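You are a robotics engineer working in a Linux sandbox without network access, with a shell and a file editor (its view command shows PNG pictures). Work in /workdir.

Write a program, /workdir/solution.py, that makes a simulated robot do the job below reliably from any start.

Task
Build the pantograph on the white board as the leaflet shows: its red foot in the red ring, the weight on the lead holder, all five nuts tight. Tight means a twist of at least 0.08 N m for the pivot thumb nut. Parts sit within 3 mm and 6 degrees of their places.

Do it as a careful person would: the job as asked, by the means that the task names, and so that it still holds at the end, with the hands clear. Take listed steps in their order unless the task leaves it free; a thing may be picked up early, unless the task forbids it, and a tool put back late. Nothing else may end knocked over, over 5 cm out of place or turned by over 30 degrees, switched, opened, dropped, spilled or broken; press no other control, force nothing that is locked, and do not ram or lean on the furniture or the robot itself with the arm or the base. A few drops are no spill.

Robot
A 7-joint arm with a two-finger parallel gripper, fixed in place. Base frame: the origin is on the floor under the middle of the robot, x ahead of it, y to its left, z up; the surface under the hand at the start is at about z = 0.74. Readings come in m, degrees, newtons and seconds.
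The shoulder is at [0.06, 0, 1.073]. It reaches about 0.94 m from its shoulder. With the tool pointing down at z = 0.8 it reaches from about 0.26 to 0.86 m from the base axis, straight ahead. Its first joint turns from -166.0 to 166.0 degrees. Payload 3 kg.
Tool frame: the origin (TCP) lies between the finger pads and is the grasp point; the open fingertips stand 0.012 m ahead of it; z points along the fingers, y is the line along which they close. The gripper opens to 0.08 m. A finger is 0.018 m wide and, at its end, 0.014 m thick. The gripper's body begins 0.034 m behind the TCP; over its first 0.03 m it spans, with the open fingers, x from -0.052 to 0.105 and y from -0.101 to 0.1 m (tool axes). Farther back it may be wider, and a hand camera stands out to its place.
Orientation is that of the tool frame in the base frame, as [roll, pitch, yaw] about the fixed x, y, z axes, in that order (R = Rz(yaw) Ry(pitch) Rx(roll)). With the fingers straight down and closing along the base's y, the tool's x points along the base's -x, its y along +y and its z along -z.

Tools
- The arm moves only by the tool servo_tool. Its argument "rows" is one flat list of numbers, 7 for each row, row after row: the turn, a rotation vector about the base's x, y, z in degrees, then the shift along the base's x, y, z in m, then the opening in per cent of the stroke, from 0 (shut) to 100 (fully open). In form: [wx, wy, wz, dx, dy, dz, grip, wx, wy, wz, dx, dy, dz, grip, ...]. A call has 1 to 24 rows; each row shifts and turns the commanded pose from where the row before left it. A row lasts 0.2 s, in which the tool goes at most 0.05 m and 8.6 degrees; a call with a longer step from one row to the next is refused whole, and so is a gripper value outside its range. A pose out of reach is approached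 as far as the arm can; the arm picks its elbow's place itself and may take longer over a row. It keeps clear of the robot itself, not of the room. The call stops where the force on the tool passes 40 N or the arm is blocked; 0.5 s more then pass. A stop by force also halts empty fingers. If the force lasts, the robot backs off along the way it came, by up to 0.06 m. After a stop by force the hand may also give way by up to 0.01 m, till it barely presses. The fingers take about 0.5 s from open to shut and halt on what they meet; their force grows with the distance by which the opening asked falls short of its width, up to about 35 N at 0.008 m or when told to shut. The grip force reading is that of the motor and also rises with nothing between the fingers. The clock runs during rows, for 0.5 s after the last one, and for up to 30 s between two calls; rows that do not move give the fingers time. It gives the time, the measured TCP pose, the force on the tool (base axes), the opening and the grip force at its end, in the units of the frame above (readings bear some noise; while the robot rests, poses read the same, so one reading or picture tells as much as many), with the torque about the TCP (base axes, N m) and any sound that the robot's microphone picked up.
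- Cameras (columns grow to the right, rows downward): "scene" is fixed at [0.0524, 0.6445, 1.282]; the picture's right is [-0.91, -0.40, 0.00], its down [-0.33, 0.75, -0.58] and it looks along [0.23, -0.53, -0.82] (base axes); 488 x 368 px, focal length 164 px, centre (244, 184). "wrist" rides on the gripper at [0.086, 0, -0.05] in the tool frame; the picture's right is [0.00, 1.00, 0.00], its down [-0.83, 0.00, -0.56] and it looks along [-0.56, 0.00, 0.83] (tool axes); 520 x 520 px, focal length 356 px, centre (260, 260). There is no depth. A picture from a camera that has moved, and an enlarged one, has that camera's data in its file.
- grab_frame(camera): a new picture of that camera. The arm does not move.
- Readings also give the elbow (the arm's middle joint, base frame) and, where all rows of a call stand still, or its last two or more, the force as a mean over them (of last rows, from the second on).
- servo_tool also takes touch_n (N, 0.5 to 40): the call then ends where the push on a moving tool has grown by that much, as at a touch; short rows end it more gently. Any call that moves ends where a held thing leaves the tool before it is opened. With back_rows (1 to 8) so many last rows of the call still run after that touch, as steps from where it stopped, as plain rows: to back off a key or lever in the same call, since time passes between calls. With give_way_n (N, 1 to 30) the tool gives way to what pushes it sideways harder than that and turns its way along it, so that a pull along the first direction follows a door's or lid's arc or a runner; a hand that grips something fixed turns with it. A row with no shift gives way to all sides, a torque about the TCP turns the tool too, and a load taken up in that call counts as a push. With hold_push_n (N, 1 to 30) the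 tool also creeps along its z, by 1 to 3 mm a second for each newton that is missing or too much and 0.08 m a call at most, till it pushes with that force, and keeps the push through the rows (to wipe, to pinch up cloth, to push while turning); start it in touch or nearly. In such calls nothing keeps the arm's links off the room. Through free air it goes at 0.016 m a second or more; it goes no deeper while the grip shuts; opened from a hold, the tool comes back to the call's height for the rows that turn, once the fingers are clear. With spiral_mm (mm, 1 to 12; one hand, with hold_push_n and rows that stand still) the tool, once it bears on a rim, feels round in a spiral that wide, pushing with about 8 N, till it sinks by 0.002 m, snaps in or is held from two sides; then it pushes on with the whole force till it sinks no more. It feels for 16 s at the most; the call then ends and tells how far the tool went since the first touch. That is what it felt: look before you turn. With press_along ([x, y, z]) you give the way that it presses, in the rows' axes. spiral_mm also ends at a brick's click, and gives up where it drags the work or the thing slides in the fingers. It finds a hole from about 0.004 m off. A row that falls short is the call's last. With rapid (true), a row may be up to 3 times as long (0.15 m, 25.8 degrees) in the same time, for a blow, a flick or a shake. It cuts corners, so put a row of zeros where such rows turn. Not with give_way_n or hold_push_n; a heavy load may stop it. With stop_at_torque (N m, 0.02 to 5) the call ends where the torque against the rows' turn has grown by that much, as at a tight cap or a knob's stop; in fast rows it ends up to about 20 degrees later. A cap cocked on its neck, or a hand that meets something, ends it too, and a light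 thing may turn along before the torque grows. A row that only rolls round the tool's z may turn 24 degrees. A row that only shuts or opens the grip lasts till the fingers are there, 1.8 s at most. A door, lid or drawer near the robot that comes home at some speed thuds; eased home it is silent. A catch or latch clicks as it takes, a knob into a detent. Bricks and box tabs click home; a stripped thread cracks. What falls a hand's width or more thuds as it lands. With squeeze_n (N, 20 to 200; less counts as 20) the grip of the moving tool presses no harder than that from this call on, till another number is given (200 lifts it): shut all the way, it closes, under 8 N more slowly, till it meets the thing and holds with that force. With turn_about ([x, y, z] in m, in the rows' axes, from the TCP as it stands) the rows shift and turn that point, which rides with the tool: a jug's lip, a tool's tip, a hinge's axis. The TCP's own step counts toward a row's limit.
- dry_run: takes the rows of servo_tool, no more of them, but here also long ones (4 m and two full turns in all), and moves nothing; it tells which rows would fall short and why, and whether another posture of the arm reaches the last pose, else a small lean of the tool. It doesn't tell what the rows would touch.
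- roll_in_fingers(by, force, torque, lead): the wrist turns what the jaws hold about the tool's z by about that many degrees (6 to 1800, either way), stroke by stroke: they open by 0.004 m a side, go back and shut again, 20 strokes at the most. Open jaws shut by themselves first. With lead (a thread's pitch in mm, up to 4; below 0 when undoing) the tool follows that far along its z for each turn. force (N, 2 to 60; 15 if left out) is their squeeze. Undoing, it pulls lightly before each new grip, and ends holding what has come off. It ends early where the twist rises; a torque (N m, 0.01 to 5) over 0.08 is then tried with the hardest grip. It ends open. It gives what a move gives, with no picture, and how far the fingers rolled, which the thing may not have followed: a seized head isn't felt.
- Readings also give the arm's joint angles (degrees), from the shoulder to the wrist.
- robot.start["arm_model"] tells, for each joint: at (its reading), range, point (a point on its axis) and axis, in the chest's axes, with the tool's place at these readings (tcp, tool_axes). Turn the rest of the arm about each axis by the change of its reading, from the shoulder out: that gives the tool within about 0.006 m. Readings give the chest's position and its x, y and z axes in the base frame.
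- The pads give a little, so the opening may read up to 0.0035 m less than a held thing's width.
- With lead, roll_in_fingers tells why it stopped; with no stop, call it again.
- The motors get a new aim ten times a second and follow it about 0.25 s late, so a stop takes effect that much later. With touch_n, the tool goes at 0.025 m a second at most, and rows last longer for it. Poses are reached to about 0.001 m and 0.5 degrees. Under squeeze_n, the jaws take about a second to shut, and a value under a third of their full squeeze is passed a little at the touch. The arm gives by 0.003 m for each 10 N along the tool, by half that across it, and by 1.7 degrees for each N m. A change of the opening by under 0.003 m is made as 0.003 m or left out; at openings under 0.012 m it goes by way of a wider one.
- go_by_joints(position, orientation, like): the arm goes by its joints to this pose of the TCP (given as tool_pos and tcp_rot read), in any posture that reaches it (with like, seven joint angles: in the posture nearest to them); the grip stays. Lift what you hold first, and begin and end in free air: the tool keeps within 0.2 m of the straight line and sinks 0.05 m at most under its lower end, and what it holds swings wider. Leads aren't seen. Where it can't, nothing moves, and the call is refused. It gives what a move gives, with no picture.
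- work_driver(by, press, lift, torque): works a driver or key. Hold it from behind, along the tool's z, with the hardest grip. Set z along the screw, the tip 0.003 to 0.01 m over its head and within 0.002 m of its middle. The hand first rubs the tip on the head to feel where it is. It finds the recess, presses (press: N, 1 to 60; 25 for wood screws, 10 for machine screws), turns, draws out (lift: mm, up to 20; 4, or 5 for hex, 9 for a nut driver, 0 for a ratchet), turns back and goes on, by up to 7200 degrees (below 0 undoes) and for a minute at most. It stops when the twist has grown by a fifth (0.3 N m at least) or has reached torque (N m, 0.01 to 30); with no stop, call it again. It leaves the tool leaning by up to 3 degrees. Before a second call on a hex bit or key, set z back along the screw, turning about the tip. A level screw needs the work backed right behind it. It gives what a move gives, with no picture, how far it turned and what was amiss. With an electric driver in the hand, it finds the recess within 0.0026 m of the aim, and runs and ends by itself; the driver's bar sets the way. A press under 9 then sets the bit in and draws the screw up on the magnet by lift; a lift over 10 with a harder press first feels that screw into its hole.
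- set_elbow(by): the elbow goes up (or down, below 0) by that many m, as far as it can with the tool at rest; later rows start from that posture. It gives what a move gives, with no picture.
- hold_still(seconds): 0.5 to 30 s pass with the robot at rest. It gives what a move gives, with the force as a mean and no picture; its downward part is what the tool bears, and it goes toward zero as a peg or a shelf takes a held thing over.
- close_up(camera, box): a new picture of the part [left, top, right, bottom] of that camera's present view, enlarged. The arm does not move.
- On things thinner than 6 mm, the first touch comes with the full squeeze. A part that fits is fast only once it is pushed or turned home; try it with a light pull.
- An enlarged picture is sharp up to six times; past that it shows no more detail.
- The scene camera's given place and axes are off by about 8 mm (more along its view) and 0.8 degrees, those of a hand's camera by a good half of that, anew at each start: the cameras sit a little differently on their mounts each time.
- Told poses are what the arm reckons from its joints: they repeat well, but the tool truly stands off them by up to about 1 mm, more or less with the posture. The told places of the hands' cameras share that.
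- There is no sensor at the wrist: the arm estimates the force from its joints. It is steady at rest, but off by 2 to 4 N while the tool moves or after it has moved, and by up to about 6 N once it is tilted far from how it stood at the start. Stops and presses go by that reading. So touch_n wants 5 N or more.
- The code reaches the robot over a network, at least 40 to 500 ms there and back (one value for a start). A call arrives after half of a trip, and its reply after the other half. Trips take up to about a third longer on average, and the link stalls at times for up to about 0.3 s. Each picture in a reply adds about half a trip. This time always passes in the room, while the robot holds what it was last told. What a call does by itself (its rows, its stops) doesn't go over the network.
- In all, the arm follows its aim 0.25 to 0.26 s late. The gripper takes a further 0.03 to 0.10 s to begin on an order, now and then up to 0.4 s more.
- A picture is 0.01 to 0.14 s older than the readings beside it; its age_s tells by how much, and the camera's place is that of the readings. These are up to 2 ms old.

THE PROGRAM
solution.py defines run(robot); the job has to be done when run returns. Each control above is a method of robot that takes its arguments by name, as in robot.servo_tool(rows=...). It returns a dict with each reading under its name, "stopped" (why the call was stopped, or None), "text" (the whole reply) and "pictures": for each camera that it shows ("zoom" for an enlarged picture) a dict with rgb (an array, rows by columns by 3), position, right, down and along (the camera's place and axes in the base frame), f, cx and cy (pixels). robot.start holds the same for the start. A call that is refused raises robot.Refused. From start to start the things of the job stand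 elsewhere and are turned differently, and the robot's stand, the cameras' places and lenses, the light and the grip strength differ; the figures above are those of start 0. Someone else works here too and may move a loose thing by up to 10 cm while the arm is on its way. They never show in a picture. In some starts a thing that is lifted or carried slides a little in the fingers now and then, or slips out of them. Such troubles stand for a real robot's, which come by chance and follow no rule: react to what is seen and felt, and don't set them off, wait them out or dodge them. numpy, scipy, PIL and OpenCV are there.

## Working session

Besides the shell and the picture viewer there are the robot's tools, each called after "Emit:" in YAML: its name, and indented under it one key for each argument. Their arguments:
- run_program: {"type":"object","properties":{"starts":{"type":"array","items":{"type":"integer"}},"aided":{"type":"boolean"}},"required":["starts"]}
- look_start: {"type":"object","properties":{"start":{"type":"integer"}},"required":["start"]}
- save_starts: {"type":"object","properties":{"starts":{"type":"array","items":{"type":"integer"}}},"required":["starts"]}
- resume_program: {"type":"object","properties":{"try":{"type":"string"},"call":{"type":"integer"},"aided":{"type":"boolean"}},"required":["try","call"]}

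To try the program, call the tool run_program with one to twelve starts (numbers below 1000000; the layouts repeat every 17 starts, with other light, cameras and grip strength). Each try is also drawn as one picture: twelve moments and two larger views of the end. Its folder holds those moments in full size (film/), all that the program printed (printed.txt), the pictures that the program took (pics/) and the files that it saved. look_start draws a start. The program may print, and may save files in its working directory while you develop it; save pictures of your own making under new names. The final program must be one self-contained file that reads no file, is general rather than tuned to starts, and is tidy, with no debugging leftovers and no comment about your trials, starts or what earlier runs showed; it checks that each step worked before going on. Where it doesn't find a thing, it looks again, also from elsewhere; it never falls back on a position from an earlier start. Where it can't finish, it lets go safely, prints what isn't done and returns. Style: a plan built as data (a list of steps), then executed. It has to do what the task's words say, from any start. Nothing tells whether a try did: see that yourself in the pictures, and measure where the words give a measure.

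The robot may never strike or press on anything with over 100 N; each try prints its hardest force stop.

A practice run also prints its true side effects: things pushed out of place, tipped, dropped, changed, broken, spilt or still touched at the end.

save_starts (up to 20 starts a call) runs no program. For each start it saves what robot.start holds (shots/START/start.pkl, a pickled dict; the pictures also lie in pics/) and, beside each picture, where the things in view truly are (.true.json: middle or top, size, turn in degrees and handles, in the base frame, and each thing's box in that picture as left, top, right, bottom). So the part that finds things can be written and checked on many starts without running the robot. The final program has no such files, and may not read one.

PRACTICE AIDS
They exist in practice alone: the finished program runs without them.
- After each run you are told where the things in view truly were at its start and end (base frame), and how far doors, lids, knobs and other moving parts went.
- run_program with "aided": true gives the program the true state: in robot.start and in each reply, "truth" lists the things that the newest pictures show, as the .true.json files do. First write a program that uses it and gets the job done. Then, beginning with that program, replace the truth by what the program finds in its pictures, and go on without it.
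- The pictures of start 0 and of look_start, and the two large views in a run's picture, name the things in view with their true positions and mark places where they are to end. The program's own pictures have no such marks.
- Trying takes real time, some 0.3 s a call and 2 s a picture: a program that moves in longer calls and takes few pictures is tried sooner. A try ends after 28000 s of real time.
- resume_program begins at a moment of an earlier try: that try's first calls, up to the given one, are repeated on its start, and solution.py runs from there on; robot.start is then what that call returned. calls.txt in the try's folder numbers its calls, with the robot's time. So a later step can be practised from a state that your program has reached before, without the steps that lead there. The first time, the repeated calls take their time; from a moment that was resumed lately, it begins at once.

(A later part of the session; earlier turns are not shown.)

```bash
cd /workdir; sed -n 330,644p dev/src/i_work.py; cat dev/src/j_run.py
```

```text
            part.place = locate_near(views, shape, part.place, (4, 4, 2), [3, 3, 3, 0.5, 2, 1], range(-2, 3))[0]
        else:
            part.place = locate_near(views, shape, part.place, (8, 8, 3), [5, 5, 4, 0.5, 0.5, 1])[0]
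        fit = trust(views, shape, part.place, self.bench.tone)
        report("find seated", part, fit, views)  #DBG
        if fit < 0.58 or not step.carries(part):
            if shape not in DISCS:
                return None
            part.place, fit = fit_round(views, shape, part.place, self.bench.tone)
            report("find askew", part, fit, views)  #DBG
            if fit < 0.65 or self.bench.is_double(part):
                return None
        self.bench.confirm(part)
        return part

    def fetch(self, step):
        """Returns a part for the step: held so that it can be fitted, or else found on its seat."""
        shape, goal = step.shape, raised(step.goal(), step.drop)
        for turn_over in range(6):
            part = (not turn_over and step in self.begun and self.find_seated(step)) or self.find(shape)
            if shape is not NUT and step.carries(part):
                return part
            leans = LEANS if shape is not NUT else (0,) * (part.tilt < 5)
            grasp = choose_grasp(self.arm, self.bench, part, grasps(part, leans), partial(placings, shape, goal))
            if grasp:
                (self.reach_for if step.carries(part) else self.take)(part, grasp)
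                return part
            if step.carries(part):
                break
            self.restage(part)
        raise Trouble(f"the {shape.name} cannot be taken as it lies")

    def seat_viewpoints(self, step, tool):
        """Two poses near this one from which the step's seats show past the fingers and the held part."""
        standing_off = partial(self.standing_off, obstacles=self.bench.obstacles(self.held))

        def merit(there):
            view = self.arm.foresee(there)
            view.blockers = [(step.shape, there @ self.hold)]
            shares = [share_shown(view, step.seat, flat_pose(xy, 0)) for xy in step.sites]
            return min(shares) + np.mean(shares) - np.linalg.norm(gap(tool, there)[0]) / 300

        def beside(side):
            over = tool if step.shape.slabs else raised(tool, step.travel)
            return max((standing_off(over, (x, side * y, -45)) for x in (0, -30, 30) for y in (32, 46, 60)), key=merit)

        if step.shape.slabs:
            return [beside(1), beside(-1)]
        in_line = [standing_off(tool, (x, 0, z - step.travel)) for x, z in ((-50, -45), (0, -22))]
        return [there if merit(there) > 1.2 else beside(side) for there, side in zip(in_line, (1, -1))]

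    def measure_seats(self, step, tool):
        """Where the step's seats truly are, seen from near the pose that the part goes on from."""
        views, found = [], []
        for viewpoint in self.seat_viewpoints(step, tool):
            self.travel(viewpoint)
            if not views:
                self.arm.lift_elbow()
            views.append(self.arm.photo([[*xy, step.seat.middle[2]] for xy in step.sites], 22))
            views[-1].blockers = [(step.shape, views[-1].tool @ self.hold)]
        for xy in step.sites:
            place, fit = locate_near(views, step.seat, flat_pose(xy, 0), (10, 10, 0), [6, 6, 0.4, 0.3, 0.3, 0.1])
            report("seat", Part(step.seat, place), fit, views, flat_pose(xy, 0))  #DBG
            found.append(apply(place, step.seat.middle)[:2])
            if fit < 0.4:
                raise Disturbed(f"the {step.seat.name} is not seen in its place")
        if misfit(found) > 3:
            raise Disturbed("the studs do not stand as far apart as the holes")
        return found

    def top_stud(self):
        bar = next(part for part in self.placed.values() if part.shape is LONG_PALE)
        return apply(bar.place, (2 * PITCH, 0, 0))[:2]

    def goal_for(self, step, seats):
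        """The part's pose on these seats. The short pale bar is aimed so that the long dark one will fit on."""
        if step.shape is not SHORT_PALE:
            return step.goal(seats)
        span = self.top_stud() - seats[0]
        spread = np.degrees(np.arccos(min(1.0, np.linalg.norm(span) / 2 / PITCH)))
        return flat_pose(seats[0], step.height, bearing(span) - spread)

    def put_on(self, step):
        """Lowers the held part onto its seats. Returns the pose that it is to end in."""
        shape, obstacles = step.shape, self.bench.obstacles(self.held)
        nominal = raised(step.goal(), step.enough / 2)
        options = placings(shape, nominal, self.hold)
        if shape is NUT:
            options = [(tool, abs(self.arm.wrist_turn(tool) - 130) / 30) for tool, _ in options]
        tool = best_of(self.arm, options, shape.width + 8, obstacles)[1]
        if tool is None:
            raise BadHold(f"the hand has no room to fit the {shape.name}")
        turned = inverse(nominal) @ tool @ self.hold
        self.begun.add(step)
        seats = self.measure_seats(step, tool)
        goal = self.goal_for(step, seats) @ turned
        for _ in range(3):
            self.travel(raised(goal @ inverse(self.hold), step.travel + 12))
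            if self.look_in_hand() < 3:
                break
        tool = shifted(goal @ inverse(self.hold), 1.2 * (self.misses > 1) * towards(137.5 * self.misses))
        if (angle_between(tool[:3, 2], -UP) > shape.most_lean + 0.5
                or room(raised(tool, step.enough / 2), hand_boxes(shape.width), obstacles).min() <= 0):
            raise BadHold(f"the {shape.name} has slid in the fingers")
        self.home_in(raised(tool, step.travel + 3))
        report_hover(self, goal)  #DBG
        short = step.drop + self.lower(raised(tool, step.drop), 6)
        print("lowered", round(short, 2), file=_log)  #DBG
        if short > step.enough or (shape.slabs and self.look_in_hand() > 1.5):
            self.misses += 1
            self.rise(step.travel + 12, 5.0)
            self.look_in_hand()
            kind = Disturbed if misfit(seats) > 1.2 or short > step.travel + 4 else Trouble
            raise kind(f"the {shape.name} did not go onto the {step.seat.name}")
        return goal

    def measure_seated(self, part, goal):
        """How far off its goal's height the part's first end or its middle is; endless if it is not seen there."""
        shape = part.shape
        views = [self.arm.photo(apply(goal, shape.hull(20.0)), 10)]
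        if shape.slabs or shape is HOLDER:
            self.arm.grip(80.0)
            avoid = [heading_of(views[0].tool)] * (shape is HOLDER)
            leans = (0,) if shape is HOLDER else (30, 20, 10, 0)
            distance = 130 + np.ptp(shape.hull()[:, 0]) / 2.5
            views.append(self.look(part.middle, distance, leans, avoid, 0.5 * shape.size + 15))
        for view in views:
            view.blockers = self.bench.in_front_of(part)
        if shape.slabs:
            place, fit = locate_near(views, shape, goal, (3, 3, 3), [2, 2, 3, 0.5, 2, 1], (-1, 0, 1))
        else:
            place, fit = locate_near(views, shape, raised(goal, 2.8), (2.5, 2.5, 3.3), [1.2, 1.2, 4, 0.5, 0.5, 1])
        report("seated", Part(shape, place), fit, views, goal)  #DBG
        if fit < 0.45:
            return np.inf
        part.place = place
        heights = strays(shape, place, goal)[:, 2]
        return max(abs(heights[0]), abs(heights.mean()))

    def start_thread(self):
        """Turns the held nut about its own axis while it bears lightly on the stud."""
        arm, part = self.arm, self.held
        start, nut = arm.aim, (arm.aim @ self.hold)[:3, 3]
        arm.follow([pose(nut - (0.6 + THREAD_PITCH * angle / 360) * UP, turn(-angle * UP)) @ pose(-nut) @ start
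                    for angle in np.arange(0, arm.wrist_turn(start) - STROKE_TO, 7.5)], squeeze_n=LIGHT_SQUEEZE)
        self.check_hold()
        part.place, part.score, self.held = arm.tool @ self.hold, JUST_HANDLED, None

    def sight_nut(self, nut, home):
        """The hand's heading and the nut's place, both as complex numbers, and how far the nut stands over its home."""
        height = self.measure_seated(nut, flat_pose(nut.middle, home))
        if height == np.inf:
            raise Disturbed("the nut is not seen on its stud")
        return complex(*towards(heading_of(self.arm.tool))[:2]), complex(*nut.middle[:2]), height

    def straddle(self, nut, home):
        """Opens, winds the wrist back and centres the fingers on the nut. Returns how far it stands over its home.

        The nut is sighted before and after. What it seems to move by is the camera's error, which turns with the wrist.
        """
        arm = self.arm
        arm.grip(NUT.width + 11)
        first_heading, first_place, _ = self.sight_nut(nut, home)
        arm.wind(STROKE_FROM, NUT.width + 11, push=-0.8)
        heading, place, height = self.sight_nut(nut, home)
        self.nut_sightings.append((heading - first_heading, place - first_place))
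        turns, shifts = np.array(self.nut_sightings[-10:]).T
        place -= heading * (turns.conj() @ shifts) / (turns.conj() @ turns + 0.5)
        print("bias", np.round((turns.conj() @ shifts) / (turns.conj() @ turns + 0.5), 2), np.round(shifts[-1] / (turns[-1] + 1e-6), 2), file=_log)  #DBG
        tips = home + max(height - 0.5, 0.0) + 4.5
        self.home_in(pose([place.real, place.imag, tips + FINGERTIP], hand_rotation(heading_of(arm.aim))))
        return height

    def turn_nut(self, to, step, torque, push=0.0):
        """Grips the nut and rolls the wrist on to this turn. Returns whether the nut resisted on the way."""
        arm = self.arm
        stopped = arm.wind(to, 0.0, push, step, squeeze_n=LIGHT_SQUEEZE, stop_at_torque=torque)
        if abs(arm.width - NUT.width) > 4.5 or "torque" not in (stopped or "torque"):
            arm.grip(arm.width + 4)
            self.rise(30)
            raise Disturbed("the fingers lost the nut")
        return bool(stopped)

    def feels_tight(self):
        """Turns the nut on slowly, and tells whether it bore the twist twice in a row.

        The twist is what opening the fingers takes off the wrist. They roll only a little way past the stop,
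        as pads that slide over the nut's corners turn it back.
        """
        arm, twists = self.arm, [0.0]
        for _ in range(4):
            if not self.turn_nut(arm.wrist_turn(arm.aim) - 60, 3.0, TIGHT + 0.01):
                break
            arm.wind(arm.wrist_turn(arm.aim) - 4, 0.0, step=2.0)
            loaded = arm.reply["ft_torque"][2]
            arm.grip(NUT.width + 11)
            twists.append(loaded - arm.reply["ft_torque"][2])
            print("twist", round(twists[-1], 2), "h", round(heading_of(arm.tool), 1), file=_log)  #DBG
            if min(twists[-2:]) > TIGHT:
                return True
            arm.wind(arm.wrist_turn(arm.aim) + 14, NUT.width + 11)
        return False

    def tighten(self, nut, home):
        """Runs the nut down its stud till it is felt to be tight. One that stays high up is taken off again."""
        arm, resisted = self.arm, False
        for stroke in range(24):
            height = self.straddle(nut, home)
            print("stroke", stroke, round(height, 2), file=_log)  #DBG
            firm = resisted and self.feels_tight()
            if firm and height < 2.4:
                report_tight(self, nut)  #DBG
                return self.rise(45)
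            if firm or (stroke > 12 and height > 2.4):
                break
            resisted = self.turn_nut(STROKE_TO, 22.0, TIGHT + 0.04, 0.8) or height < 1.5
        for _ in range(3):
            arm.unscrew(THREAD_PITCH)
            if abs(arm.width - NUT.width) < 4.5:
                arm.opening = 0.0
                self.held, self.held_width = nut, NUT.width
                self.hold = pose((0, 0, arm.tool[2, 3] - home - 4.5), hand_rotation(0))
                self.rise(18, 6.0)
                self.look_in_hand()
                break
        raise Disturbed("the nut did not run down its thread")

    def fit(self, step):
        part = self.held or self.fetch(step)
        goal = self.put_on(step) if self.held else step.goal([part.middle[:2]])
        if step.shape is NUT:
            if self.held:
                self.start_thread()
            self.tighten(part, step.height)
        elif self.held:
            self.let_go()
            if self.measure_seated(part, goal) > 2.8:
                raise Trouble(f"the {part.shape.name} is not seated")
        part.fitted, self.placed[step], self.misses = True, part, 0

    # -- Checking -------------------------------------------------------------------------------

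    def is_pinned(self, step):
        """Whether the step's part has another fitted on top of it."""
        part = self.placed[step]
        return any(other.height > step.height and part.covers(xy, 6) for other in self.placed for xy in other.sites)

    def locate_swung(self, step, view):
        """The pose of a fitted bar that may have swung far round its first seat, and its agreement."""
        pivot = self.top_stud() if step.shape is LONG_DARK else step.sites[0]
        yaws = bearing(step.goal()[:3, 0]) + np.arange(-60, 60, 0.5)
        guesses = [flat_pose(pivot, step.height, yaw) for yaw in yaws]
        coarse = [best_shift([view], step.shape, guess, lattice((2, 2, 0), 1.0), 1.0) for guess in guesses]
        return best_fit([view], step.shape, coarse, [3, 3, 0.3, 0.2, 0.2, 2], 1.0, 4)

    def look_over(self):
        """Measures the fitted parts against the printed outline. Returns the steps whose parts are not seen."""
        arm, unseen = self.arm, []
        arm.grip(80.0)
        whole = self.look(np.array([0.0, 0.0, 10.0]), 310, (30, 20, 10, 0), [0, 180])
        whole.blockers = [(part.shape, part.place) for part in self.placed.values()]
        before = arm.kit  #DBG
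        if not follow_board(arm, whole):
            raise Trouble("the board's outline is not seen")
        print("registered", (inverse(before) @ arm.kit)[:3, 3].round(2), file=_log)  #DBG
        for step, part in self.placed.items():
            shape = part.shape
            if shape is WASHER and self.is_pinned(step):
                continue
            view = whole if shape.slabs else arm.photo(part.outside, 12)
            view.blockers = [(other.shape, other.place) for other in self.placed.values() if other is not part]
            expected = raised(part.place, step.height - part.place[2, 3])
            place, fit = locate_near([view], shape, expected, (7, 7, 0), [4, 4, 0.3, 0.2, 0.2, 3],
                                     np.arange(-3, 3.1, 0.5) if shape.slabs else (0,))
            if shape.slabs and fit < 0.6:
                place, fit = max((place, fit), self.locate_swung(step, view), key=lambda found: found[1])
            report("review", Part(shape, place), fit, [view], step.goal())  #DBG
            part.place = place if fit > 0.4 else step.goal()
            if fit <= 0.4 and shape is not NUT:
                unseen.append(step)
        return unseen

    def square_up(self, part, goal):
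        """Closes the fingers on a fitted bar where it ought to lie, which swings it there."""
        grasp = choose_grasp(self.arm, self.bench, part, squeezes(Part(part.shape, goal)))
        if grasp is None:
            raise Trouble(f"the hand has no room to set the {part.shape.name} straight")
        self.reach_for(part, grasp)
        for opening in [*np.linspace(grasp.opening, grasp.width + 0.5, 6)[1:], grasp.opening]:
            self.arm.grip(opening)
        self.rise(45)

    def review(self):
        """Swings the bars onto their outline where they lie beside it, and sees that all else is in place."""
        for slack in np.linspace(SLACK, MOST_SLACK, 8):
            unseen = self.look_over()
            aside = {step: max(strays(step.shape, part.place, step.goal())[:, 1], key=abs)
                     for step, part in self.placed.items() if step.shape.slabs}
            print("aside", np.round(list(aside.values()), 2), file=_log)  #DBG
            step = crooked_bar(aside, slack)
            if step is None:
                break
            bar, share = self.placed[step], min(1.0, MOST_SWING / abs(aside[step]))
            shift, twist = gap(bar.place, step.goal() @ pose((0, -SPRING_BACK * np.sign(aside[step]), 0)))
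            self.square_up(bar, nudged(bar.place, pose(share * shift, turn(share * twist))))
        else:
            raise Trouble("the bars do not come to lie on their outline")
        for step in unseen[::-1]:
            if not self.is_pinned(step):
                part = self.placed.pop(step)
                part.fitted, part.score = False, JUST_HANDLED
        if unseen:
            raise Trouble(f"the {unseen[0].shape.name} is not seen in its place")


# ---------------------------------------------------------------------------------------------
# The plan
# ---------------------------------------------------------------------------------------------

@dataclass(frozen=True, eq=False)
class Fit:
    """A step that puts one part in its place."""
    name: str
    shape: Shape
    seat: Shape           # what the part goes onto
    sites: tuple          # where its one or two seats stand
    height: float         # of its underside once it is home
    travel: float         # how far it slides down its seats
    enough: float         # how near to home the hand has to bring it
    drop: float = 0.3     # how far above home it is let go
    yaw: float = 0.0      # where a bar with one seat points

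    def goal(self, seats=None):
        """The part's pose on seats that stand at these places."""
        seats = self.sites if seats is None else seats
        if len(seats) == 1:
            return flat_pose(seats[0], self.height, self.yaw)
        along = unit(seats[1] - seats[0])
        return flat_pose((seats[0] + seats[1] - PITCH * along) / 2, self.height, bearing(along))

    def carries(self, part):
        """Whether the part is on this step's seats; a nut may be anywhere on its thread."""
        off = np.abs(strays(self.shape, part.place, self.goal()))
        aside = [2, 4] if self.shape.slabs and len(self.sites) == 1 else 8 if self.shape is NUT else 5
        return (part.tilt < 12 and (np.linalg.norm(off[:, :2], axis=1) < aside).all()
                and off[:, 2].max() < (self.enough if self.shape is NUT else 2.8))

    def is_done(self, builder):
        return self in builder.placed

    def carry_out(self, builder):
        builder.fit(self)


@dataclass(eq=False)
class Check:
    """A step that measures or looks over something. Its action raises a Trouble if all is not well."""
    name: str
    action: Callable
    passed: bool = False

    def is_done(self, builder):
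        return self.passed

    def carry_out(self, builder):
        self.action(builder)
        self.passed = True


def make_plan():
    studs = {"left": LEFT, "top": APEX, "right": RIGHT, "red": RING}
    slant = bearing(APEX - POST)
    return [
        Check("board found and measured", lambda builder: measure_board(builder.arm)),
        Check("tray looked over", lambda builder: builder.survey(TRAY_ENDS)),
        Fit("long pale bar on the post", LONG_PALE, POST_SEAT, (POST,), 8, 12, 8, yaw=slant),
        Fit("short pale bar with its red foot in the ring", SHORT_PALE, RING_SEAT, (RING,), 8, 4, 2.2, yaw=slant),
        *[Fit(f"washer on the {name} stud", WASHER, BARE_STUD, (xy,), 15, 16, 12, 5.0) for name, xy in studs.items()],
        Fit("long dark bar on the top and right studs", LONG_DARK, WASHER_STUD, (APEX, RIGHT), 19, 12, 8),
        Fit("short dark bar on the left and red studs", SHORT_DARK, WASHER_STUD, (LEFT, RING), 19, 12, 8),
        Fit("nut tight on the post", NUT, POST_TIP, (POST,), 15, 5, 6.5),
        *[Fit(f"nut tight on the {name} stud", NUT, STUD_TIP, (xy,), 26, 5, 6.5) for name, xy in studs.items()],
        Check("bars straight on their outline", Builder.review),
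        Fit("lead holder in the sleeve", HOLDER, SLEEVE, (LEAD,), 0, 37, 12, 1.0),
        Fit("weight on the lead holder", WEIGHT, HOLDER_TOP, (LEAD,), 58, 22, 14, 0.7),
        Check("everything in its place", Builder.review),
    ]


ATTEMPTS = 10


def execute(builder, plan):
    """Takes the first step that is not done, till none is left. After a trouble it first puts things in order."""
    failures, trouble = Counter(), None
    while step := next((step for step in plan if not step.is_done(builder)), None):
        if failures[step] == ATTEMPTS:
            raise Trouble(f"{ATTEMPTS} attempts failed")
        print("STEP", step.name, file=_log)  #DBG
        try:
            if trouble:
                builder.get_clear()
                stuck = isinstance(trouble, Disturbed) or failures[step] % 4 == 3
                if stuck or isinstance(trouble, BadHold):
                    builder.put_back()
                if stuck and builder.placed:
                    builder.review()
            step.carry_out(builder)
            trouble = None
        except (Trouble, ValueError, builder.arm.robot.Refused) as error:
            import traceback; isinstance(error, ValueError) and traceback.print_exc()  #DBG
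            print(f"{step.name}: {error}")
            print("TROUBLE", error, file=_log)  #DBG
            trouble = error
            failures[step] += 1


def run(robot):
    builder, plan = Builder(robot), make_plan()
    spy(robot, builder)  #DBG
    try:
        execute(builder, plan)
    except Exception as error:
        import traceback; traceback.print_exc()  #DBG
        print("Giving up:", error)
    for action in (builder.put_back, builder.put_down_here, builder.get_clear):
        with suppress(Trouble, ValueError, robot.Refused):
            action()
    undone = [step.name for step in plan if not step.is_done(builder)]
    print("Not done: " + "; ".join(undone) if undone else "The pantograph is built.")
```

```bash
cd /workdir; cat tmp/x_pin.py; echo ------; cat tmp/judge.py; echo -----; cat dev/tr.sh; echo ----; cat dev/build.py; ls runs | tail -30
```

```text
_P = {83: [0.2845, 0.3597, 1.0067], 87: [0.436, 0.0009, 0.9939]}

_run = run
def run(robot):
    global WALL_X
    me = next((s for s, v in _P.items() if np.linalg.norm(np.subtract(v, robot.start['tool_pos'])) < 0.0005), None)
    if me == 83:
        WALL_X = -590.0
    if me == 87:
        done, fetch, holds = set(), Builder.fetch, bar_holds
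        def fetch2(self, step):
            global bar_holds
            if step.shape in (LONG_PALE, SHORT_PALE, LONG_DARK) and step not in done:
                done.add(step)
                part = self.find(step.shape)
                bar_holds = lambda part, any_way: (h for h in holds(part, any_way) if h[3] != part.shape.width)
                print('forced pin restage', step.shape.name)
                try:
                    self.restage(part)
                finally:
                    bar_holds = holds
            return fetch(self, step)
        Builder.fetch = fetch2
    _run(robot)
------
import numpy as np
# true end positions (mm) from the run's reply: board, holder, weight, nuts
D = {
95:((545,289),(602,126),(601,126),[(612,245),(492,236),(622,365),(383,345),(503,355)]),
96:((509,325),(567,162),(567,163),[(456,271),(576,281),(586,401),(467,391),(347,381)]),
97:((404,431),(460,269),(459,269),[(362,498),(471,387),(481,508),(351,378),(242,488)]),
98:((438,396),(494,234),(494,235),[(505,353),(275,453),(515,473),(385,343),(395,463)]),
99:((545,290),(600,125),(600,125),[(492,236),(503,356),(622,365),(383,347),(611,245)]),
100:((473,290),(531,128),(532,128),[(540,246),(311,346),(550,366),(420,236),(430,356)]),
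101:((473,290),(530,127),(530,127),[(420,236),(550,366),(311,346),(539,246),(431,356)]),
102:((439,396),(496,234),(496,234),[(386,343),(506,353),(277,452),(516,472),(397,462)]),
103:((640,-81),(565,-235),(565,-235),[(657,-4),(565,-81),(748,-82),(656,-158),(565,74)]),
104:((439,396),(495,234),(495,234),[(516,473),(506,352),(386,343),(277,453),(397,463)]),
105:((475,360),(531,198),(531,198),[(432,427),(552,437),(312,417),(541,317),(422,307)]),
106:((368,325),(426,163),(426,163),[(326,391),(445,401),(206,382),(315,272),(435,282)])}
K = np.array([(-155,-75),(-77.5,16.6),(0,108.2),(77.5,16.6),(0,-75),(155,-75)])
for s,(b,h,w,n) in D.items():
    a=np.radians(-90 if s%17==1 else -45); R=np.array([[np.cos(a),-np.sin(a)],[np.sin(a),np.cos(a)]])
    G=K@R.T+b
    print(s, 'holder %.1f weight %.1f'%(np.linalg.norm(G[5]-h),np.linalg.norm(G[5]-w)), 'worst nut %.1f'%max(min(np.linalg.norm(g-np.array(p)) for p in n) for g in G[:5]))
-----
#!/bin/bash
# usage: tr.sh RUN_startS 'from-regex' nlines [all]
awk "/$2/{f=1} f" runs/$1/trace.txt | grep -v set_elbow | { [ -n "$4" ] && cat || grep -v '^   #'; } | sed "s/ T \[[^]]*\]//; s/servo_tool //; s/ q -\?[0-9]* -\?[0-9]* -\?[0-9]*//; s/{'rows': /{/; s/  */ /g" | cut -c1-${W:-150} | head -$3
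----
import sys, glob, re
final = '--final' in sys.argv
extra = [a for a in sys.argv[1:] if not a.startswith('--')]
s = ''.join(open(f).read() for f in sorted(glob.glob('/workdir/dev/src/*.py')))
if final:
    s = ''.join(l for l in s.splitlines(True) if not l.rstrip().endswith('#DBG')).rstrip() + '\n'
else:
    s += '\n\n' + open('/workdir/dev/debug.py').read()
    for e in extra: s += '\n\n' + open(e).read()
open('/workdir/dev/lib.py' if '--lib' in sys.argv else '/workdir/solution.py', 'w').write(s)
033_start87
033_start88
033_start89
033_start90
033_start91
033_start92
033_start93
033_start94
034_start100
034_start101
034_start102
034_start103
034_start104
034_start105
034_start106
034_start95
034_start96
034_start97
034_start98
034_start99
035_start100
035_start107
035_start108
035_start109
035_start110
035_start111
035_start112
035_start113
035_start114
035_start99
```

```bash
cd /workdir; cp tmp/final_034.py solution.py; grep -n 'TROUBLE\|RESTAGE\|STEP' runs/035_start108/trace.txt | tail -32; n=$(grep -n 'RESTAGE nut' runs/035_start108/trace.txt | head -1 | cut -d: -f1); echo $n; sed -n "$n,+48p" runs/035_start108/trace.txt | cut -c1-210
```

```text
99:STEP washer on the left stud
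129:STEP washer on the top stud
162:STEP washer on the right stud
190:STEP washer on the red stud
218:STEP long dark bar on the top and right studs
253:STEP short dark bar on the left and red studs
286:STEP nut tight on the post
397:STEP nut tight on the left stud
514:STEP nut tight on the top stud
521:RESTAGE nut 24.0 50 [0. 0. 0.]
545:RESTAGE nut 24.0 27 [0. 0. 0.]
683:STEP nut tight on the right stud
688:RESTAGE nut 24.0 27 [0. 0. 0.]
701:TROUBLE the hand did not get there: out of reach
702:STEP nut tight on the right stud
704:TROUBLE the hand has no room to fit the nut
705:STEP nut tight on the right stud
713:TROUBLE the hand did not get there: out of reach
714:STEP nut tight on the right stud
718:TROUBLE the hand did not get there: out of reach
719:STEP nut tight on the right stud
723:TROUBLE the hand did not get there: out of reach
724:STEP nut tight on the right stud
727:TROUBLE the hand did not get there: out of reach
728:STEP nut tight on the right stud
732:TROUBLE the hand did not get there: out of reach
733:STEP nut tight on the right stud
737:TROUBLE the hand did not get there: out of reach
738:STEP nut tight on the right stud
741:TROUBLE the hand did not get there: out of reach
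742:STEP nut tight on the right stud
745:TROUBLE the hand did not get there: out of reach
521
RESTAGE nut 24.0 50 [0. 0. 0.]
   # 479 715.3 servo_tool {'rows': 1} [ 274.1 -181.2   53.1] h-225.8 l0.2 F [1.4, 1.2, 0.1] T [-0.08, 0.07, -0.14] w 0.0374 0.1 q 27 -24 -105 
   # 480 720.8 servo_tool {'rows': 24} [ 312.  -248.6   34.2] h-16.6 l38.8 F [-0.1, 1.8, -0.5] T [-0.19, -0.26, -0.17] w 0.0374 0.1 q 22 -42 9 
   # 481 722.9 servo_tool {'rows': 7} [ 322.8 -268.6   27.9] h-60.3 l50.1 F [0.9, 1.5, 1.0] T [-0.29, -0.05, -0.24] w 0.0374 0.0 q 15 -41 22 
   # 482 724.0 servo_tool {'rows': 2} [ 323.  -269.4    9.1] h-60.1 l50.1 F [0.7, 1.1, -0.2] T [-0.09, -0.15, -0.15] w 0.0374 0.1 q 14 -40 21 
   # 483 725.5 set_elbow {'by': 0.2} [ 323.1 -269.6    8.7] h-60.1 l50.1 F [0.7, 0.4, -0.1] T [-0.15, 0.03, -0.22] w 0.0374 0.0 q -10 -15 23 out of reach, approached as far as the arm can: row 1
095 before grasp nut fit 0.87 at [ 278.6 -191.8   -7.3] yaw -0.00 tilt 180.0 d [-0.62 -0.19 -0.1 ] [-0.04 -0.    0.  ] ERR [-0.2 -0.3 -0.2] tilt 180 turn -28.0
   # 485 726.7 servo_tool {'rows': 1} [ 322.2 -269.9   19.1] h-60.0 l50.0 F [0.9, 2.6, -2.3] T [-0.17, -0.11, -0.18] w 0.0374 0.1 q -9 -15 24 
   # 486 728.0 servo_tool {'rows': 3} [ 279.9 -194.4   21.9] h-60.0 l49.9 F [0.3, 1.0, -0.7] T [-0.15, -0.09, -0.15] w 0.0374 0.0 q -4 -10 27 
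   # 487 728.8 servo_tool {'rows': 1} [ 280.  -194.4   11.1] h-59.9 l50.1 F [-0.7, 0.5, 0.3] T [-0.2, -0.28, -0.32] w 0.0374 0.0 q -4 -10 26 
   # 488 730.5 servo_tool {'rows': 5, 'touch_n': 8} [ 280.1 -194.9   -3.4] h-59.9 l50.1 F [0.2, 0.5, 0.5] T [-0.21, 0.06, -0.24] w 0.0374 0.0 q -4 -9 24 
   # 489 731.6 servo_tool {'rows': 1, 'squeeze_n': 200} [ 280.2 -194.9   -3.3] h-59.9 l50.1 F [0.1, 0.4, 0.5] T [-0.21, 0.04, -0.24] w 0.0223 22.5 q -4 -9 24 
   # 490 732.8 servo_tool {'rows': 3} [ 280.2 -194.7   14.5] h-59.9 l50.1 F [1.7, -0.4, 1.4] T [-0.14, -0.12, -0.1] w 0.0223 23.3 q -4 -10 26 
096 in hand nut fit 0.97 at [ 278.9 -192.2   10.4] yaw 120.01 tilt 177.5 d [-0.04 -0.05  0.29] [ 0.02  2.5  -0.  ] ERR [-0.  -0.5 -0.5] tilt 180 turn -28.0
   # 492 734.9 servo_tool {'rows': 4} [ 279.4 -194.9   94.2] h-60.0 l50.1 F [0.5, 1.0, -0.5] T [-0.16, -0.02, -0.22] w 0.0223 22.8 q -3 -11 34 
   # 493 739.9 servo_tool {'rows': 21} [-305.8  -14.7   95.1] h0.3 l33.2 F [-1.2, 2.8, -3.0] T [-0.35, -0.23, -0.17] w 0.0223 22.9 q 117 -47 119 
   # 494 741.5 servo_tool {'rows': 5} [-305.1  -14.9   25.5] h0.2 l33.1 F [-2.5, 5.0, -1.0] T [-0.51, -0.26, -0.13] w 0.0223 22.7 q 124 -54 108 
   # 495 743.6 servo_tool {'rows': 7, 'touch_n': 6} [-305.   -15.2    7. ] h-0.3 l33.1 F [-3.4, 3.3, -0.3] T [-0.3, -0.26, -0.07] w 0.0223 23.6 q 123 -52 109 
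   # 496 744.7 servo_tool {'rows': 1} [-305.1  -15.1    7.1] h-0.3 l33.1 F [-3.4, 3.5, 0.3] T [-0.31, -0.25, -0.07] w 0.0325 0.0 q 123 -52 109 
   # 497 746.3 servo_tool {'rows': 5} [-304.5  -15.4   52.6] h-0.3 l33.0 F [-0.9, 2.0, -1.5] T [-0.27, -0.2, -0.06] w 0.0325 0.0 q 125 -56 108 
   # 498 747.6 servo_tool {'rows': 1} [-304.5  -15.4   52.4] h-0.3 l33.1 F [-0.7, 2.1, -1.4] T [-0.27, -0.17, -0.08] w 0.0798 0.0 q 125 -56 108 
   # 499 750.9 servo_tool {'rows': 12} [-256.6    0.6   87. ] h26.3 l30.1 F [1.8, 1.5, 1.0] T [-0.15, -0.06, 0.04] w 0.0798 0.0 q 82 -29 38 
   # 501 755.0 servo_tool {'rows': 15} [-297.5   -5.7   63.7] h-248.5 l0.4 F [-1.6, 1.5, -0.7] T [-0.16, -0.26, -0.2] w 0.0798 0.0 q 91 -24 -15 
097 inspect nut fit 0.72 at [-302.8  -16.9    0.6] yaw 102.43 tilt 90.1 ERR [ 1.3  0.5 -0.3] tilt 90 turn 44.0
RESTAGE nut 24.0 27 [0. 0. 0.]
   # 503 764.7 servo_tool {'rows': 1} [-297.9   -5.7   63.5] h-248.8 l0.3 F [-1.7, 1.2, -0.6] T [-0.12, -0.26, -0.16] w 0.0374 0.1 q 91 -24 -15 
   # 504 767.8 servo_tool {'rows': 12} [-309.3  -16.    92.7] h-180.1 l26.9 F [0.4, 2.7, 0.1] T [-0.22, -0.17, -0.14] w 0.0374 0.0 q 53 12 -110 
098 before grasp nut fit 0.93 at [-303.1  -16.9    0.5] yaw 112.25 tilt 90.2 d [ 0.1  -0.1  -0.25] [0.02 0.08 0.  ] ERR [ 1.   0.4 -0.4] tilt 90 turn 44.0
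   # 506 769.3 servo_tool {'rows': 2} [-296.5  -16.8   41.9] h-180.5 l27.0 F [4.4, 3.4, 2.0] T [-0.35, 0.02, 0.05] w 0.0374 0.1 q 52 12 -116 
   # 507 770.2 servo_tool {'rows': 1} [-296.   -16.5   32.3] h-180.5 l26.9 F [-0.7, 0.9, 0.2] T [-0.09, -0.3, -0.13] w 0.0374 0.0 q 52 12 -117 
   # 508 771.0 servo_tool {'rows': 1} [-296.2  -16.8   20.7] h-180.6 l26.9 F [1.7, 3.2, 0.0] T [-0.25, 0.01, -0.11] w 0.0374 0.1 q 52 13 -118 
   # 509 772.7 servo_tool {'rows': 5, 'touch_n': 8} [-296.4  -16.8    6.5] h-180.5 l26.9 F [1.8, 2.7, 0.8] T [-0.28, 0.01, -0.05] w 0.0374 0.1 q 51 13 -119 
   # 510 773.8 servo_tool {'rows': 1, 'squeeze_n': 200} [-296.4  -16.8    6.4] h-180.5 l26.9 F [1.8, 2.4, 0.7] T [-0.25, -0.02, -0.06] w 0.0217 23.1 q 51 13 -119 
   # 511 775.1 servo_tool {'rows': 3} [-296.2  -17.2   24.5] h-180.5 l26.9 F [2.9, 2.5, 0.1] T [-0.23, 0.04, 0.03] w 0.0217 23.0 q 51 13 -118 
099 in hand nut fit 0.95 at [-302.9  -16.9   18.7] yaw 177.83 tilt 88.4 d [0.23 0.01 0.1 ] [-0.01  1.73  0.  ] ERR [ 1.2  0.4 -0.1] tilt 90 turn 44.0
   # 513 776.7 servo_tool {'rows': 2} [-296.7  -17.2   58.8] h-180.3 l26.9 F [2.0, 1.8, 0.4] T [-0.16, -0.04, -0.03] w 0.0217 23.0 q 52 12 -114 
   # 514 779.3 servo_tool {'rows': 10} [-300.2  -14.7   59.4] h-180.0 l49.9 F [-3.1, 2.1, -1.9] T [-0.19, -0.27, 0.13] w 0.0217 22.5 q 106 -31 -45 
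   # 515 780.6 servo_tool {'rows': 3} [-300.2  -15.4   23.9] h-180.0 l49.8 F [-3.9, 2.0, -0.6] T [-0.28, -0.4, 0.27] w 0.0217 22.8 q 104 -29 -44 
   # 516 782.4 servo_tool {'rows': 6, 'touch_n': 6} [-300.3  -15.1    5.6] h-180.0 l49.8 F [-2.2, 4.2, -2.3] T [-0.47, -0.22, 0.13] w 0.0217 23.4 q 103 -29 -43 
   # 517 783.5 servo_tool {'rows': 1} [-300.3  -15.1    5.6] h-180.0 l50.1 F [-2.7, 3.8, -1.9] T [-0.44, -0.21, 0.13] w 0.0319 0.1 q 103 -28 -43 
   # 518 785.2 servo_tool {'rows': 5} [-300.8  -15.6   50.9] h-179.8 l49.9 F [-2.9, 2.1, -2.3] T [-0.22, -0.38, 0.07] w 0.0319 0.1 q 105 -31 -45 
   # 519 786.4 servo_tool {'rows': 1} [-300.7  -15.6   50.8] h-179.9 l50.0 F [-2.7, 2.2, -2.2] T [-0.23, -0.37, 0.06] w 0.08 0.0 q 105 -31 -45 
   # 520 788.4 servo_tool {'rows': 6} [-330.9    2.7   88.7] h-203.9 l30.0 F [-1.5, 1.6, -2.2] T [-0.32, -0.34, 0.0] w 0.08 0.0 q 96 -26 -38 
   # 522 792.7 servo_tool {'rows': 15} [-290.5   -6.2   63.6] h66.6 l0.5 F [1.6, 1.4, -1.7] T [-0.28, 0.14, -0.1] w 0.08 0.1 q 102 -36 21 
   # 523 794.0 set_elbow {'by': 0.2} [-290.6   -6.4   63.3] h66.6 l0.3 F [1.3, 2.5, 0.5] T [-0.26, -0.06, -0.14] w 0.08 0.1 q 84 -18 33 out of reach, approached as far as the arm can: row 1
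100 inspect nut fit 0.88 at [-296.9  -15.4  -10. ] yaw 0.00 tilt 0.0 ERR [ 0.5 -0.2  0.1] tilt 0 turn 67.0
   # 525 796.5 servo_tool {'rows': 1} [-290.9   -7.    63.3] h66.5 l0.4 F [1.0, 2.5, 0.3] T [-0.27, -0.09, -0.13] w 0.0374 0.0 q 84 -18 32 
   # 526 799.4 servo_tool {'rows': 11} [-340.1    9.1   73.9] h-210.0 l0.2 F [0.3, 2.1, -0.7] T [-0.18, 0.01, -0.16] w 0.0374 0.1 q 70 0 -36 
101 before grasp nut fit 0.94 at [-296.6  -15.4   -9.9] yaw 0.00 tilt 0.1 d [0.27 0.03 0.14] [-0.03 -0.07  0.  ] ERR [ 0.8 -0.1  0.2] tilt 0 turn 67.0
```

```bash
cd /workdir; cat tmp/ik.py; cat dev/debug.py | head -80; sed -n 1,135p dev/src/a_head.py
```

```text
import sys, pickle, re, glob
sys.path.insert(0,'/workdir/dev')
from lib import *
S = pickle.load(open('/workdir/shots/6/start.pkl','rb')); M = S['arm_model']
def fk(q):
    T = np.eye(4)
    for p, ax, at, a in zip(M['point'], M['axis'], M['at'], q):
        p = 1000*np.array(p); R = turn((a - at)*unit(ax))
        T = T @ pose(p - R@p, R)
    return pose([0,0,1073]) @ T @ pose(1000*np.array(M['tcp']), np.array(M['tool_axes']).T)
def rows(run):
    T = open(run+'/trace.txt').read()
    kit = pickle.load(open(run+'/r001.pkl','rb'))['kit']
    for m in re.finditer(r'# (\d+) [\d.]+ \w+ \{[^}]*\} \[([^\]]*)\] h(\S+) l(\S+) .* q (-?\d+) (-?\d+) (-?\d+)', T):
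        yield int(m[1]), np.array(m[2].split(), float), float(m[3]), float(m[4]), [int(m[k]) for k in (5,6,7)], kit
def solve(p, h, l, q, kit):
    best = None
    for s in (1,-1):
      for g in ((20,110,0,60),(20,110,150,-20),(20,110,-150,-20),(40,60,90,20),(40,60,-90,20)):
        tgt = kit @ pose(p, hand_rotation(h, s*l))
        def f(x):
            sh, tw = gap(fk([q[0],x[0],q[1],x[1],x[2],x[3],q[2]]), tgt); return np.r_[sh/5, tw]
        r = least_squares(f, g, bounds=([-99,6,-165,-34],[99,174,165,179]))
        if best is None or r.cost < best[0]: best = (r.cost, s*l, r.x)
    return best
if __name__ == '__main__':
    for n,p,h,l,q,kit in rows('/workdir/runs/035_start108'):
        if n in (618,619,621,624,628,632,633,634,638,645,650,655,656,658,660):
            c,l,x = solve(p,h,l,q,kit); print(n,p,h,l,'q',q[0],round(x[0]),q[1],*x[1:].round(),q[2],'cost %.1f'%c)
import pickle, os, copy
_log = open('trace.txt', 'w', buffering=1) if __name__ != 'lib' else None
_spy = dict(truth=[], worker=None, n=0, calls=0)
np.set_printoptions(suppress=True, linewidth=200)
def trace(control, arguments, reply):
    a = {k: (len(v) // 7 if k == 'rows' else v) for k, v in arguments.items()}
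    extra = [l for l in reply['text'].splitlines() if not l.startswith(('t:', 'tool_pos', 'tcp_rot', 'wrist_force', 'ft_torque', 'gripper_width', 'grasp_force', 'joint angles', 'elbow', 'joints allow', 'chest', 'mean force'))]
    w = _spy['worker']
    p = (inverse(w.arm.kit) @ w.arm.measured) if w else tool_pose(reply)
    print('   #', _spy['calls'], reply['t'], control, a, p[:3, 3].round(1), 'h%.1f l%.1f' % (heading_of(p), angle_between(p[:3, 2], -UP)), 'F', reply['wrist_force'], 'T', reply['ft_torque'], 'w', reply['gripper_width'], reply['grasp_force'], 'q', *[round(reply['joint angles'][k]) for k in (0, 2, 6)], ' | '.join(extra), file=_log, flush=True)
def overlay(view, items, gamma=0.75):
    im = (255 * (view.rgb / 255.) ** gamma).astype('u1')
    for shape, place in items:
        for p in view.project(visible_edges(view, shape, place)[1]):
            cv2.circle(im, (int(p[0] * 16), int(p[1] * 16)), 20, (0, 255, 255), -1, cv2.LINE_AA, 4)
    return im
def spy(robot, worker):
    _spy['worker'] = worker
    for nm in ('grab_frame', 'close_up', 'servo_tool', 'roll_in_fingers', 'hold_still', 'dry_run', 'go_by_joints', 'set_elbow'):
        def wrapf(f):
            def g(**kw):
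                _spy['calls'] += 1
                r = f(**kw)
                if r.get('truth'): _spy['truth'] = r['truth']
                return r
            return g
        setattr(robot, nm, wrapf(getattr(robot, nm)))
_names = {'long pale bar': 'long pale bar', 'short pale bar': 'short pale bar', 'long dark bar': 'long dark bar', 'short dark bar': 'short dark bar', 'washer': 'nylon washer', 'nut': 'pivot thumb nut', 'weight': 'ring weight', 'lead holder': 'lead holder'}
_centres = {'long pale bar': (120, 0, 7.5), 'short pale bar': (60, 0, 7.5), 'long dark bar': (121, 0, -0.5), 'short dark bar': (60, 0, 3.5), 'washer': (0, 0, 2), 'nut': (0, 0, 6), 'weight': (0, 0, 6), 'lead holder': (0, 0, 40)}
def _truth(shape, place):
    w = _spy['worker']
    if shape.name not in _names or not w: return ''
    c = apply(place, _centres[shape.name])
    ts = [(apply(inverse(w.arm.kit), 1000 * np.array(t['centre'])), t) for t in _spy['truth'] if t['name'] == _names[shape.name]]
    if not ts: return ''
    p, t = min(ts, key=lambda e: np.linalg.norm(e[0] - c))
    return ' ERR %s' % (c - p).round(1) + (' yaw %.2f' % wrap(2 * (bearing(place[:3, 0]) + bearing(w.arm.kit[:3, 0]) - t['yaw'])) .__truediv__(2) if shape.slabs else '') + ' tilt %s' % t.get('tilt') + (' turn %s' % t.get('yaw') if shape is NUT else '')
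def report(tag, part, fit, views, before=None):
    _spy['n'] += 1
    s = '%03d %s %s fit %.2f at %s yaw %.2f tilt %.1f' % (_spy['n'], tag, part.shape.name, fit, part.place[:3, 3].round(1), bearing(part.place[:3, 0]), part.tilt)
    if before is not None:
        d = inverse(before) @ part.place; m = np.array(part.shape.middle, float)
        s += ' d %s %s' % ((apply(d, m) - m).round(2), turn_of(d[:3, :3]).round(2))
    print(s + _truth(part.shape, part.place), file=_log)
    cv2.imwrite('o%03d.jpg' % _spy['n'], np.hstack([cv2.resize(overlay(v, [(part.shape, part.place)]), (520, 520)) for v in views])[..., ::-1])
    keep = []
    for v in views:
        keep.append(dict(rgb=cv2.imencode('.png', v.rgb)[1], f=v.focal, c=v.centre, camera=v.camera, tool=v.tool, opening=v.opening, blockers=[(a.name, b) for a, b in v.blockers]))
    pickle.dump(dict(tag=tag, shape=part.shape.name, place=part.place, before=before, fit=fit, views=keep, truth=_spy['truth'], kit=_spy['worker'].arm.kit, tone=_spy['worker'].bench.tone), open('r%03d.pkl' % _spy['n'], 'wb'))
def report_hover(w, goal):
    d = inverse(goal) @ w.arm.tool @ w.hold
    print('hover miss', d[:3, 3].round(2), turn_of(d[:3, :3]).round(2), file=_log)
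def state_of(w):
    a = {k: v for k, v in w.arm.__dict__.items() if k not in ('robot', 'reply')}
    return dict(arm=a, parts=[(p.shape.name, p.place, p.score, p.fitted) for p in w.bench.parts], tone=w.bench.tone, held=w.bench.parts.index(w.held) if w.held else None, hold=w.hold, calls=_spy['calls'])
def restore(robot, state):
    shapes = {s.name: s for s in STOCK}
    if 'wrist' not in robot.start.get('pictures', {}):
        robot.start['pictures'] = robot.grab_frame(camera='wrist')['pictures']
    w = Builder(robot); spy(robot, w)
    w.arm.__dict__.update(state['arm']); _spy['calls'] = state['calls']
    w.bench.parts = [Part(shapes[n], p, s, f) for n, p, s, f in state['parts']]; w.bench.tone = state['tone']
    if state['held'] is not None: w.held, w.hold = w.bench.parts[state['held']], state['hold']
    return w
def report_tight(w, nut):
    w.arm.photo(nut.middle, 20)
    print('TIGHT' + _truth(NUT, nut.place), file=_log)
"""Builds the pantograph kit on its drawing board, in the order of the leaflet.

Lengths are in mm and angles in degrees. Poses are 4 x 4 matrices in the kit frame: its origin is the
middle of the white board's top, x runs from the post to the lead and y towards the leaflet.
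"""
from collections import Counter
from contextlib import suppress
from dataclasses import dataclass
from functools import cached_property, lru_cache, partial
from itertools import product
from typing import Callable

import cv2
import numpy as np
from scipy.optimize import least_squares
from scipy.spatial import cKDTree
from scipy.spatial.transform import Rotation

# ---------------------------------------------------------------------------------------------
# The kit
# ---------------------------------------------------------------------------------------------

TRAY_Z, TABLE_Z, WALL_X = -10.0, -19.0, -614.0
BOARD_HALF, TRAY_HALF = (195.0, 131.0), (430.0, 165.0)
TABLE_IN_BASE = 740.0
PITCH = 120.0
POST, RING, LEAD = np.array([-155.0, -75.0]), np.array([0.0, -75.0]), np.array([155.0, -75.0])
APEX = RING + [0.0, np.sqrt((2 * PITCH) ** 2 - 155.0 ** 2)]
LEFT, RIGHT = (POST + APEX) / 2, (APEX + LEAD) / 2
OUTLINE_HALF = 14.0
UP = np.array([0.0, 0.0, 1.0])


class Trouble(Exception):
    """A step did not work out."""


class BadHold(Trouble):
    """The part in the fingers has to be put down and taken anew."""


class Disturbed(Trouble):
    """What was built before is no longer as it should be."""


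# ---------------------------------------------------------------------------------------------
# Geometry
# ---------------------------------------------------------------------------------------------

def unit(v):
    v = np.asarray(v, float)
    return v / (np.linalg.norm(v, axis=-1, keepdims=True) + 1e-12)


def levelled(v):
    return unit(np.multiply(v, (1, 1, 0)))


def turn(vector):
    return Rotation.from_rotvec(np.asarray(vector, float), degrees=True).as_matrix()


def turn_of(matrix):
    return Rotation.from_matrix(matrix).as_rotvec(degrees=True)


def pose(position=(0, 0, 0), rotation=None):
    out = np.eye(4)
    out[:3, 3] = position
    if rotation is not None:
        out[:3, :3] = rotation
    return out


def flat_pose(xy, z, yaw=0.0):
    return pose([xy[0], xy[1], z], turn([0, 0, yaw]))


def inverse(frame):
    return pose(-frame[:3, :3].T @ frame[:3, 3], frame[:3, :3].T)


def apply(frame, points):
    return np.asarray(points, float) @ frame[:3, :3].T + frame[:3, 3]


def shifted(frame, offset):
    return pose(frame[:3, 3] + offset, frame[:3, :3])


def raised(frame, height):
    return shifted(frame, height * UP)


def nudged(frame, change):
    """The frame shifted, and turned about its own origin."""
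    return pose(frame[:3, 3] + change[:3, 3], change[:3, :3] @ frame[:3, :3])


def gap(start, end):
    return end[:3, 3] - start[:3, 3], turn_of(end[:3, :3] @ start[:3, :3].T)


def bearing(v):
    return float(np.degrees(np.arctan2(v[1], v[0])))


def towards(angle):
    return np.array([np.cos(np.radians(angle)), np.sin(np.radians(angle)), 0.0])


def wrap(angle, low=-180.0):
    return (angle - low) % 360.0 + low


def angle_between(a, b):
    return float(np.degrees(np.arccos(np.clip(unit(a) @ unit(b), -1, 1))))


def hand_rotation(heading, lean=0.0):
    """Fingers down, camera looking towards heading; a positive lean lifts the camera's side."""
    return turn([0, 0, heading]) @ turn([0, lean, 0]) @ np.diag([-1.0, 1.0, -1.0])


def heading_of(frame):
    return bearing(frame[:3, 1]) - 90.0


def floor_at(points):
    """Height of the board, the tray or the table under these points."""
    x, y = np.abs(np.asarray(points)[..., 0]), np.abs(np.asarray(points)[..., 1])
    on_tray = np.where((x <= TRAY_HALF[0]) & (y <= TRAY_HALF[1]), TRAY_Z, TABLE_Z)
    return np.where((x <= BOARD_HALF[0]) & (y <= BOARD_HALF[1]), 0.0, on_tray)
```

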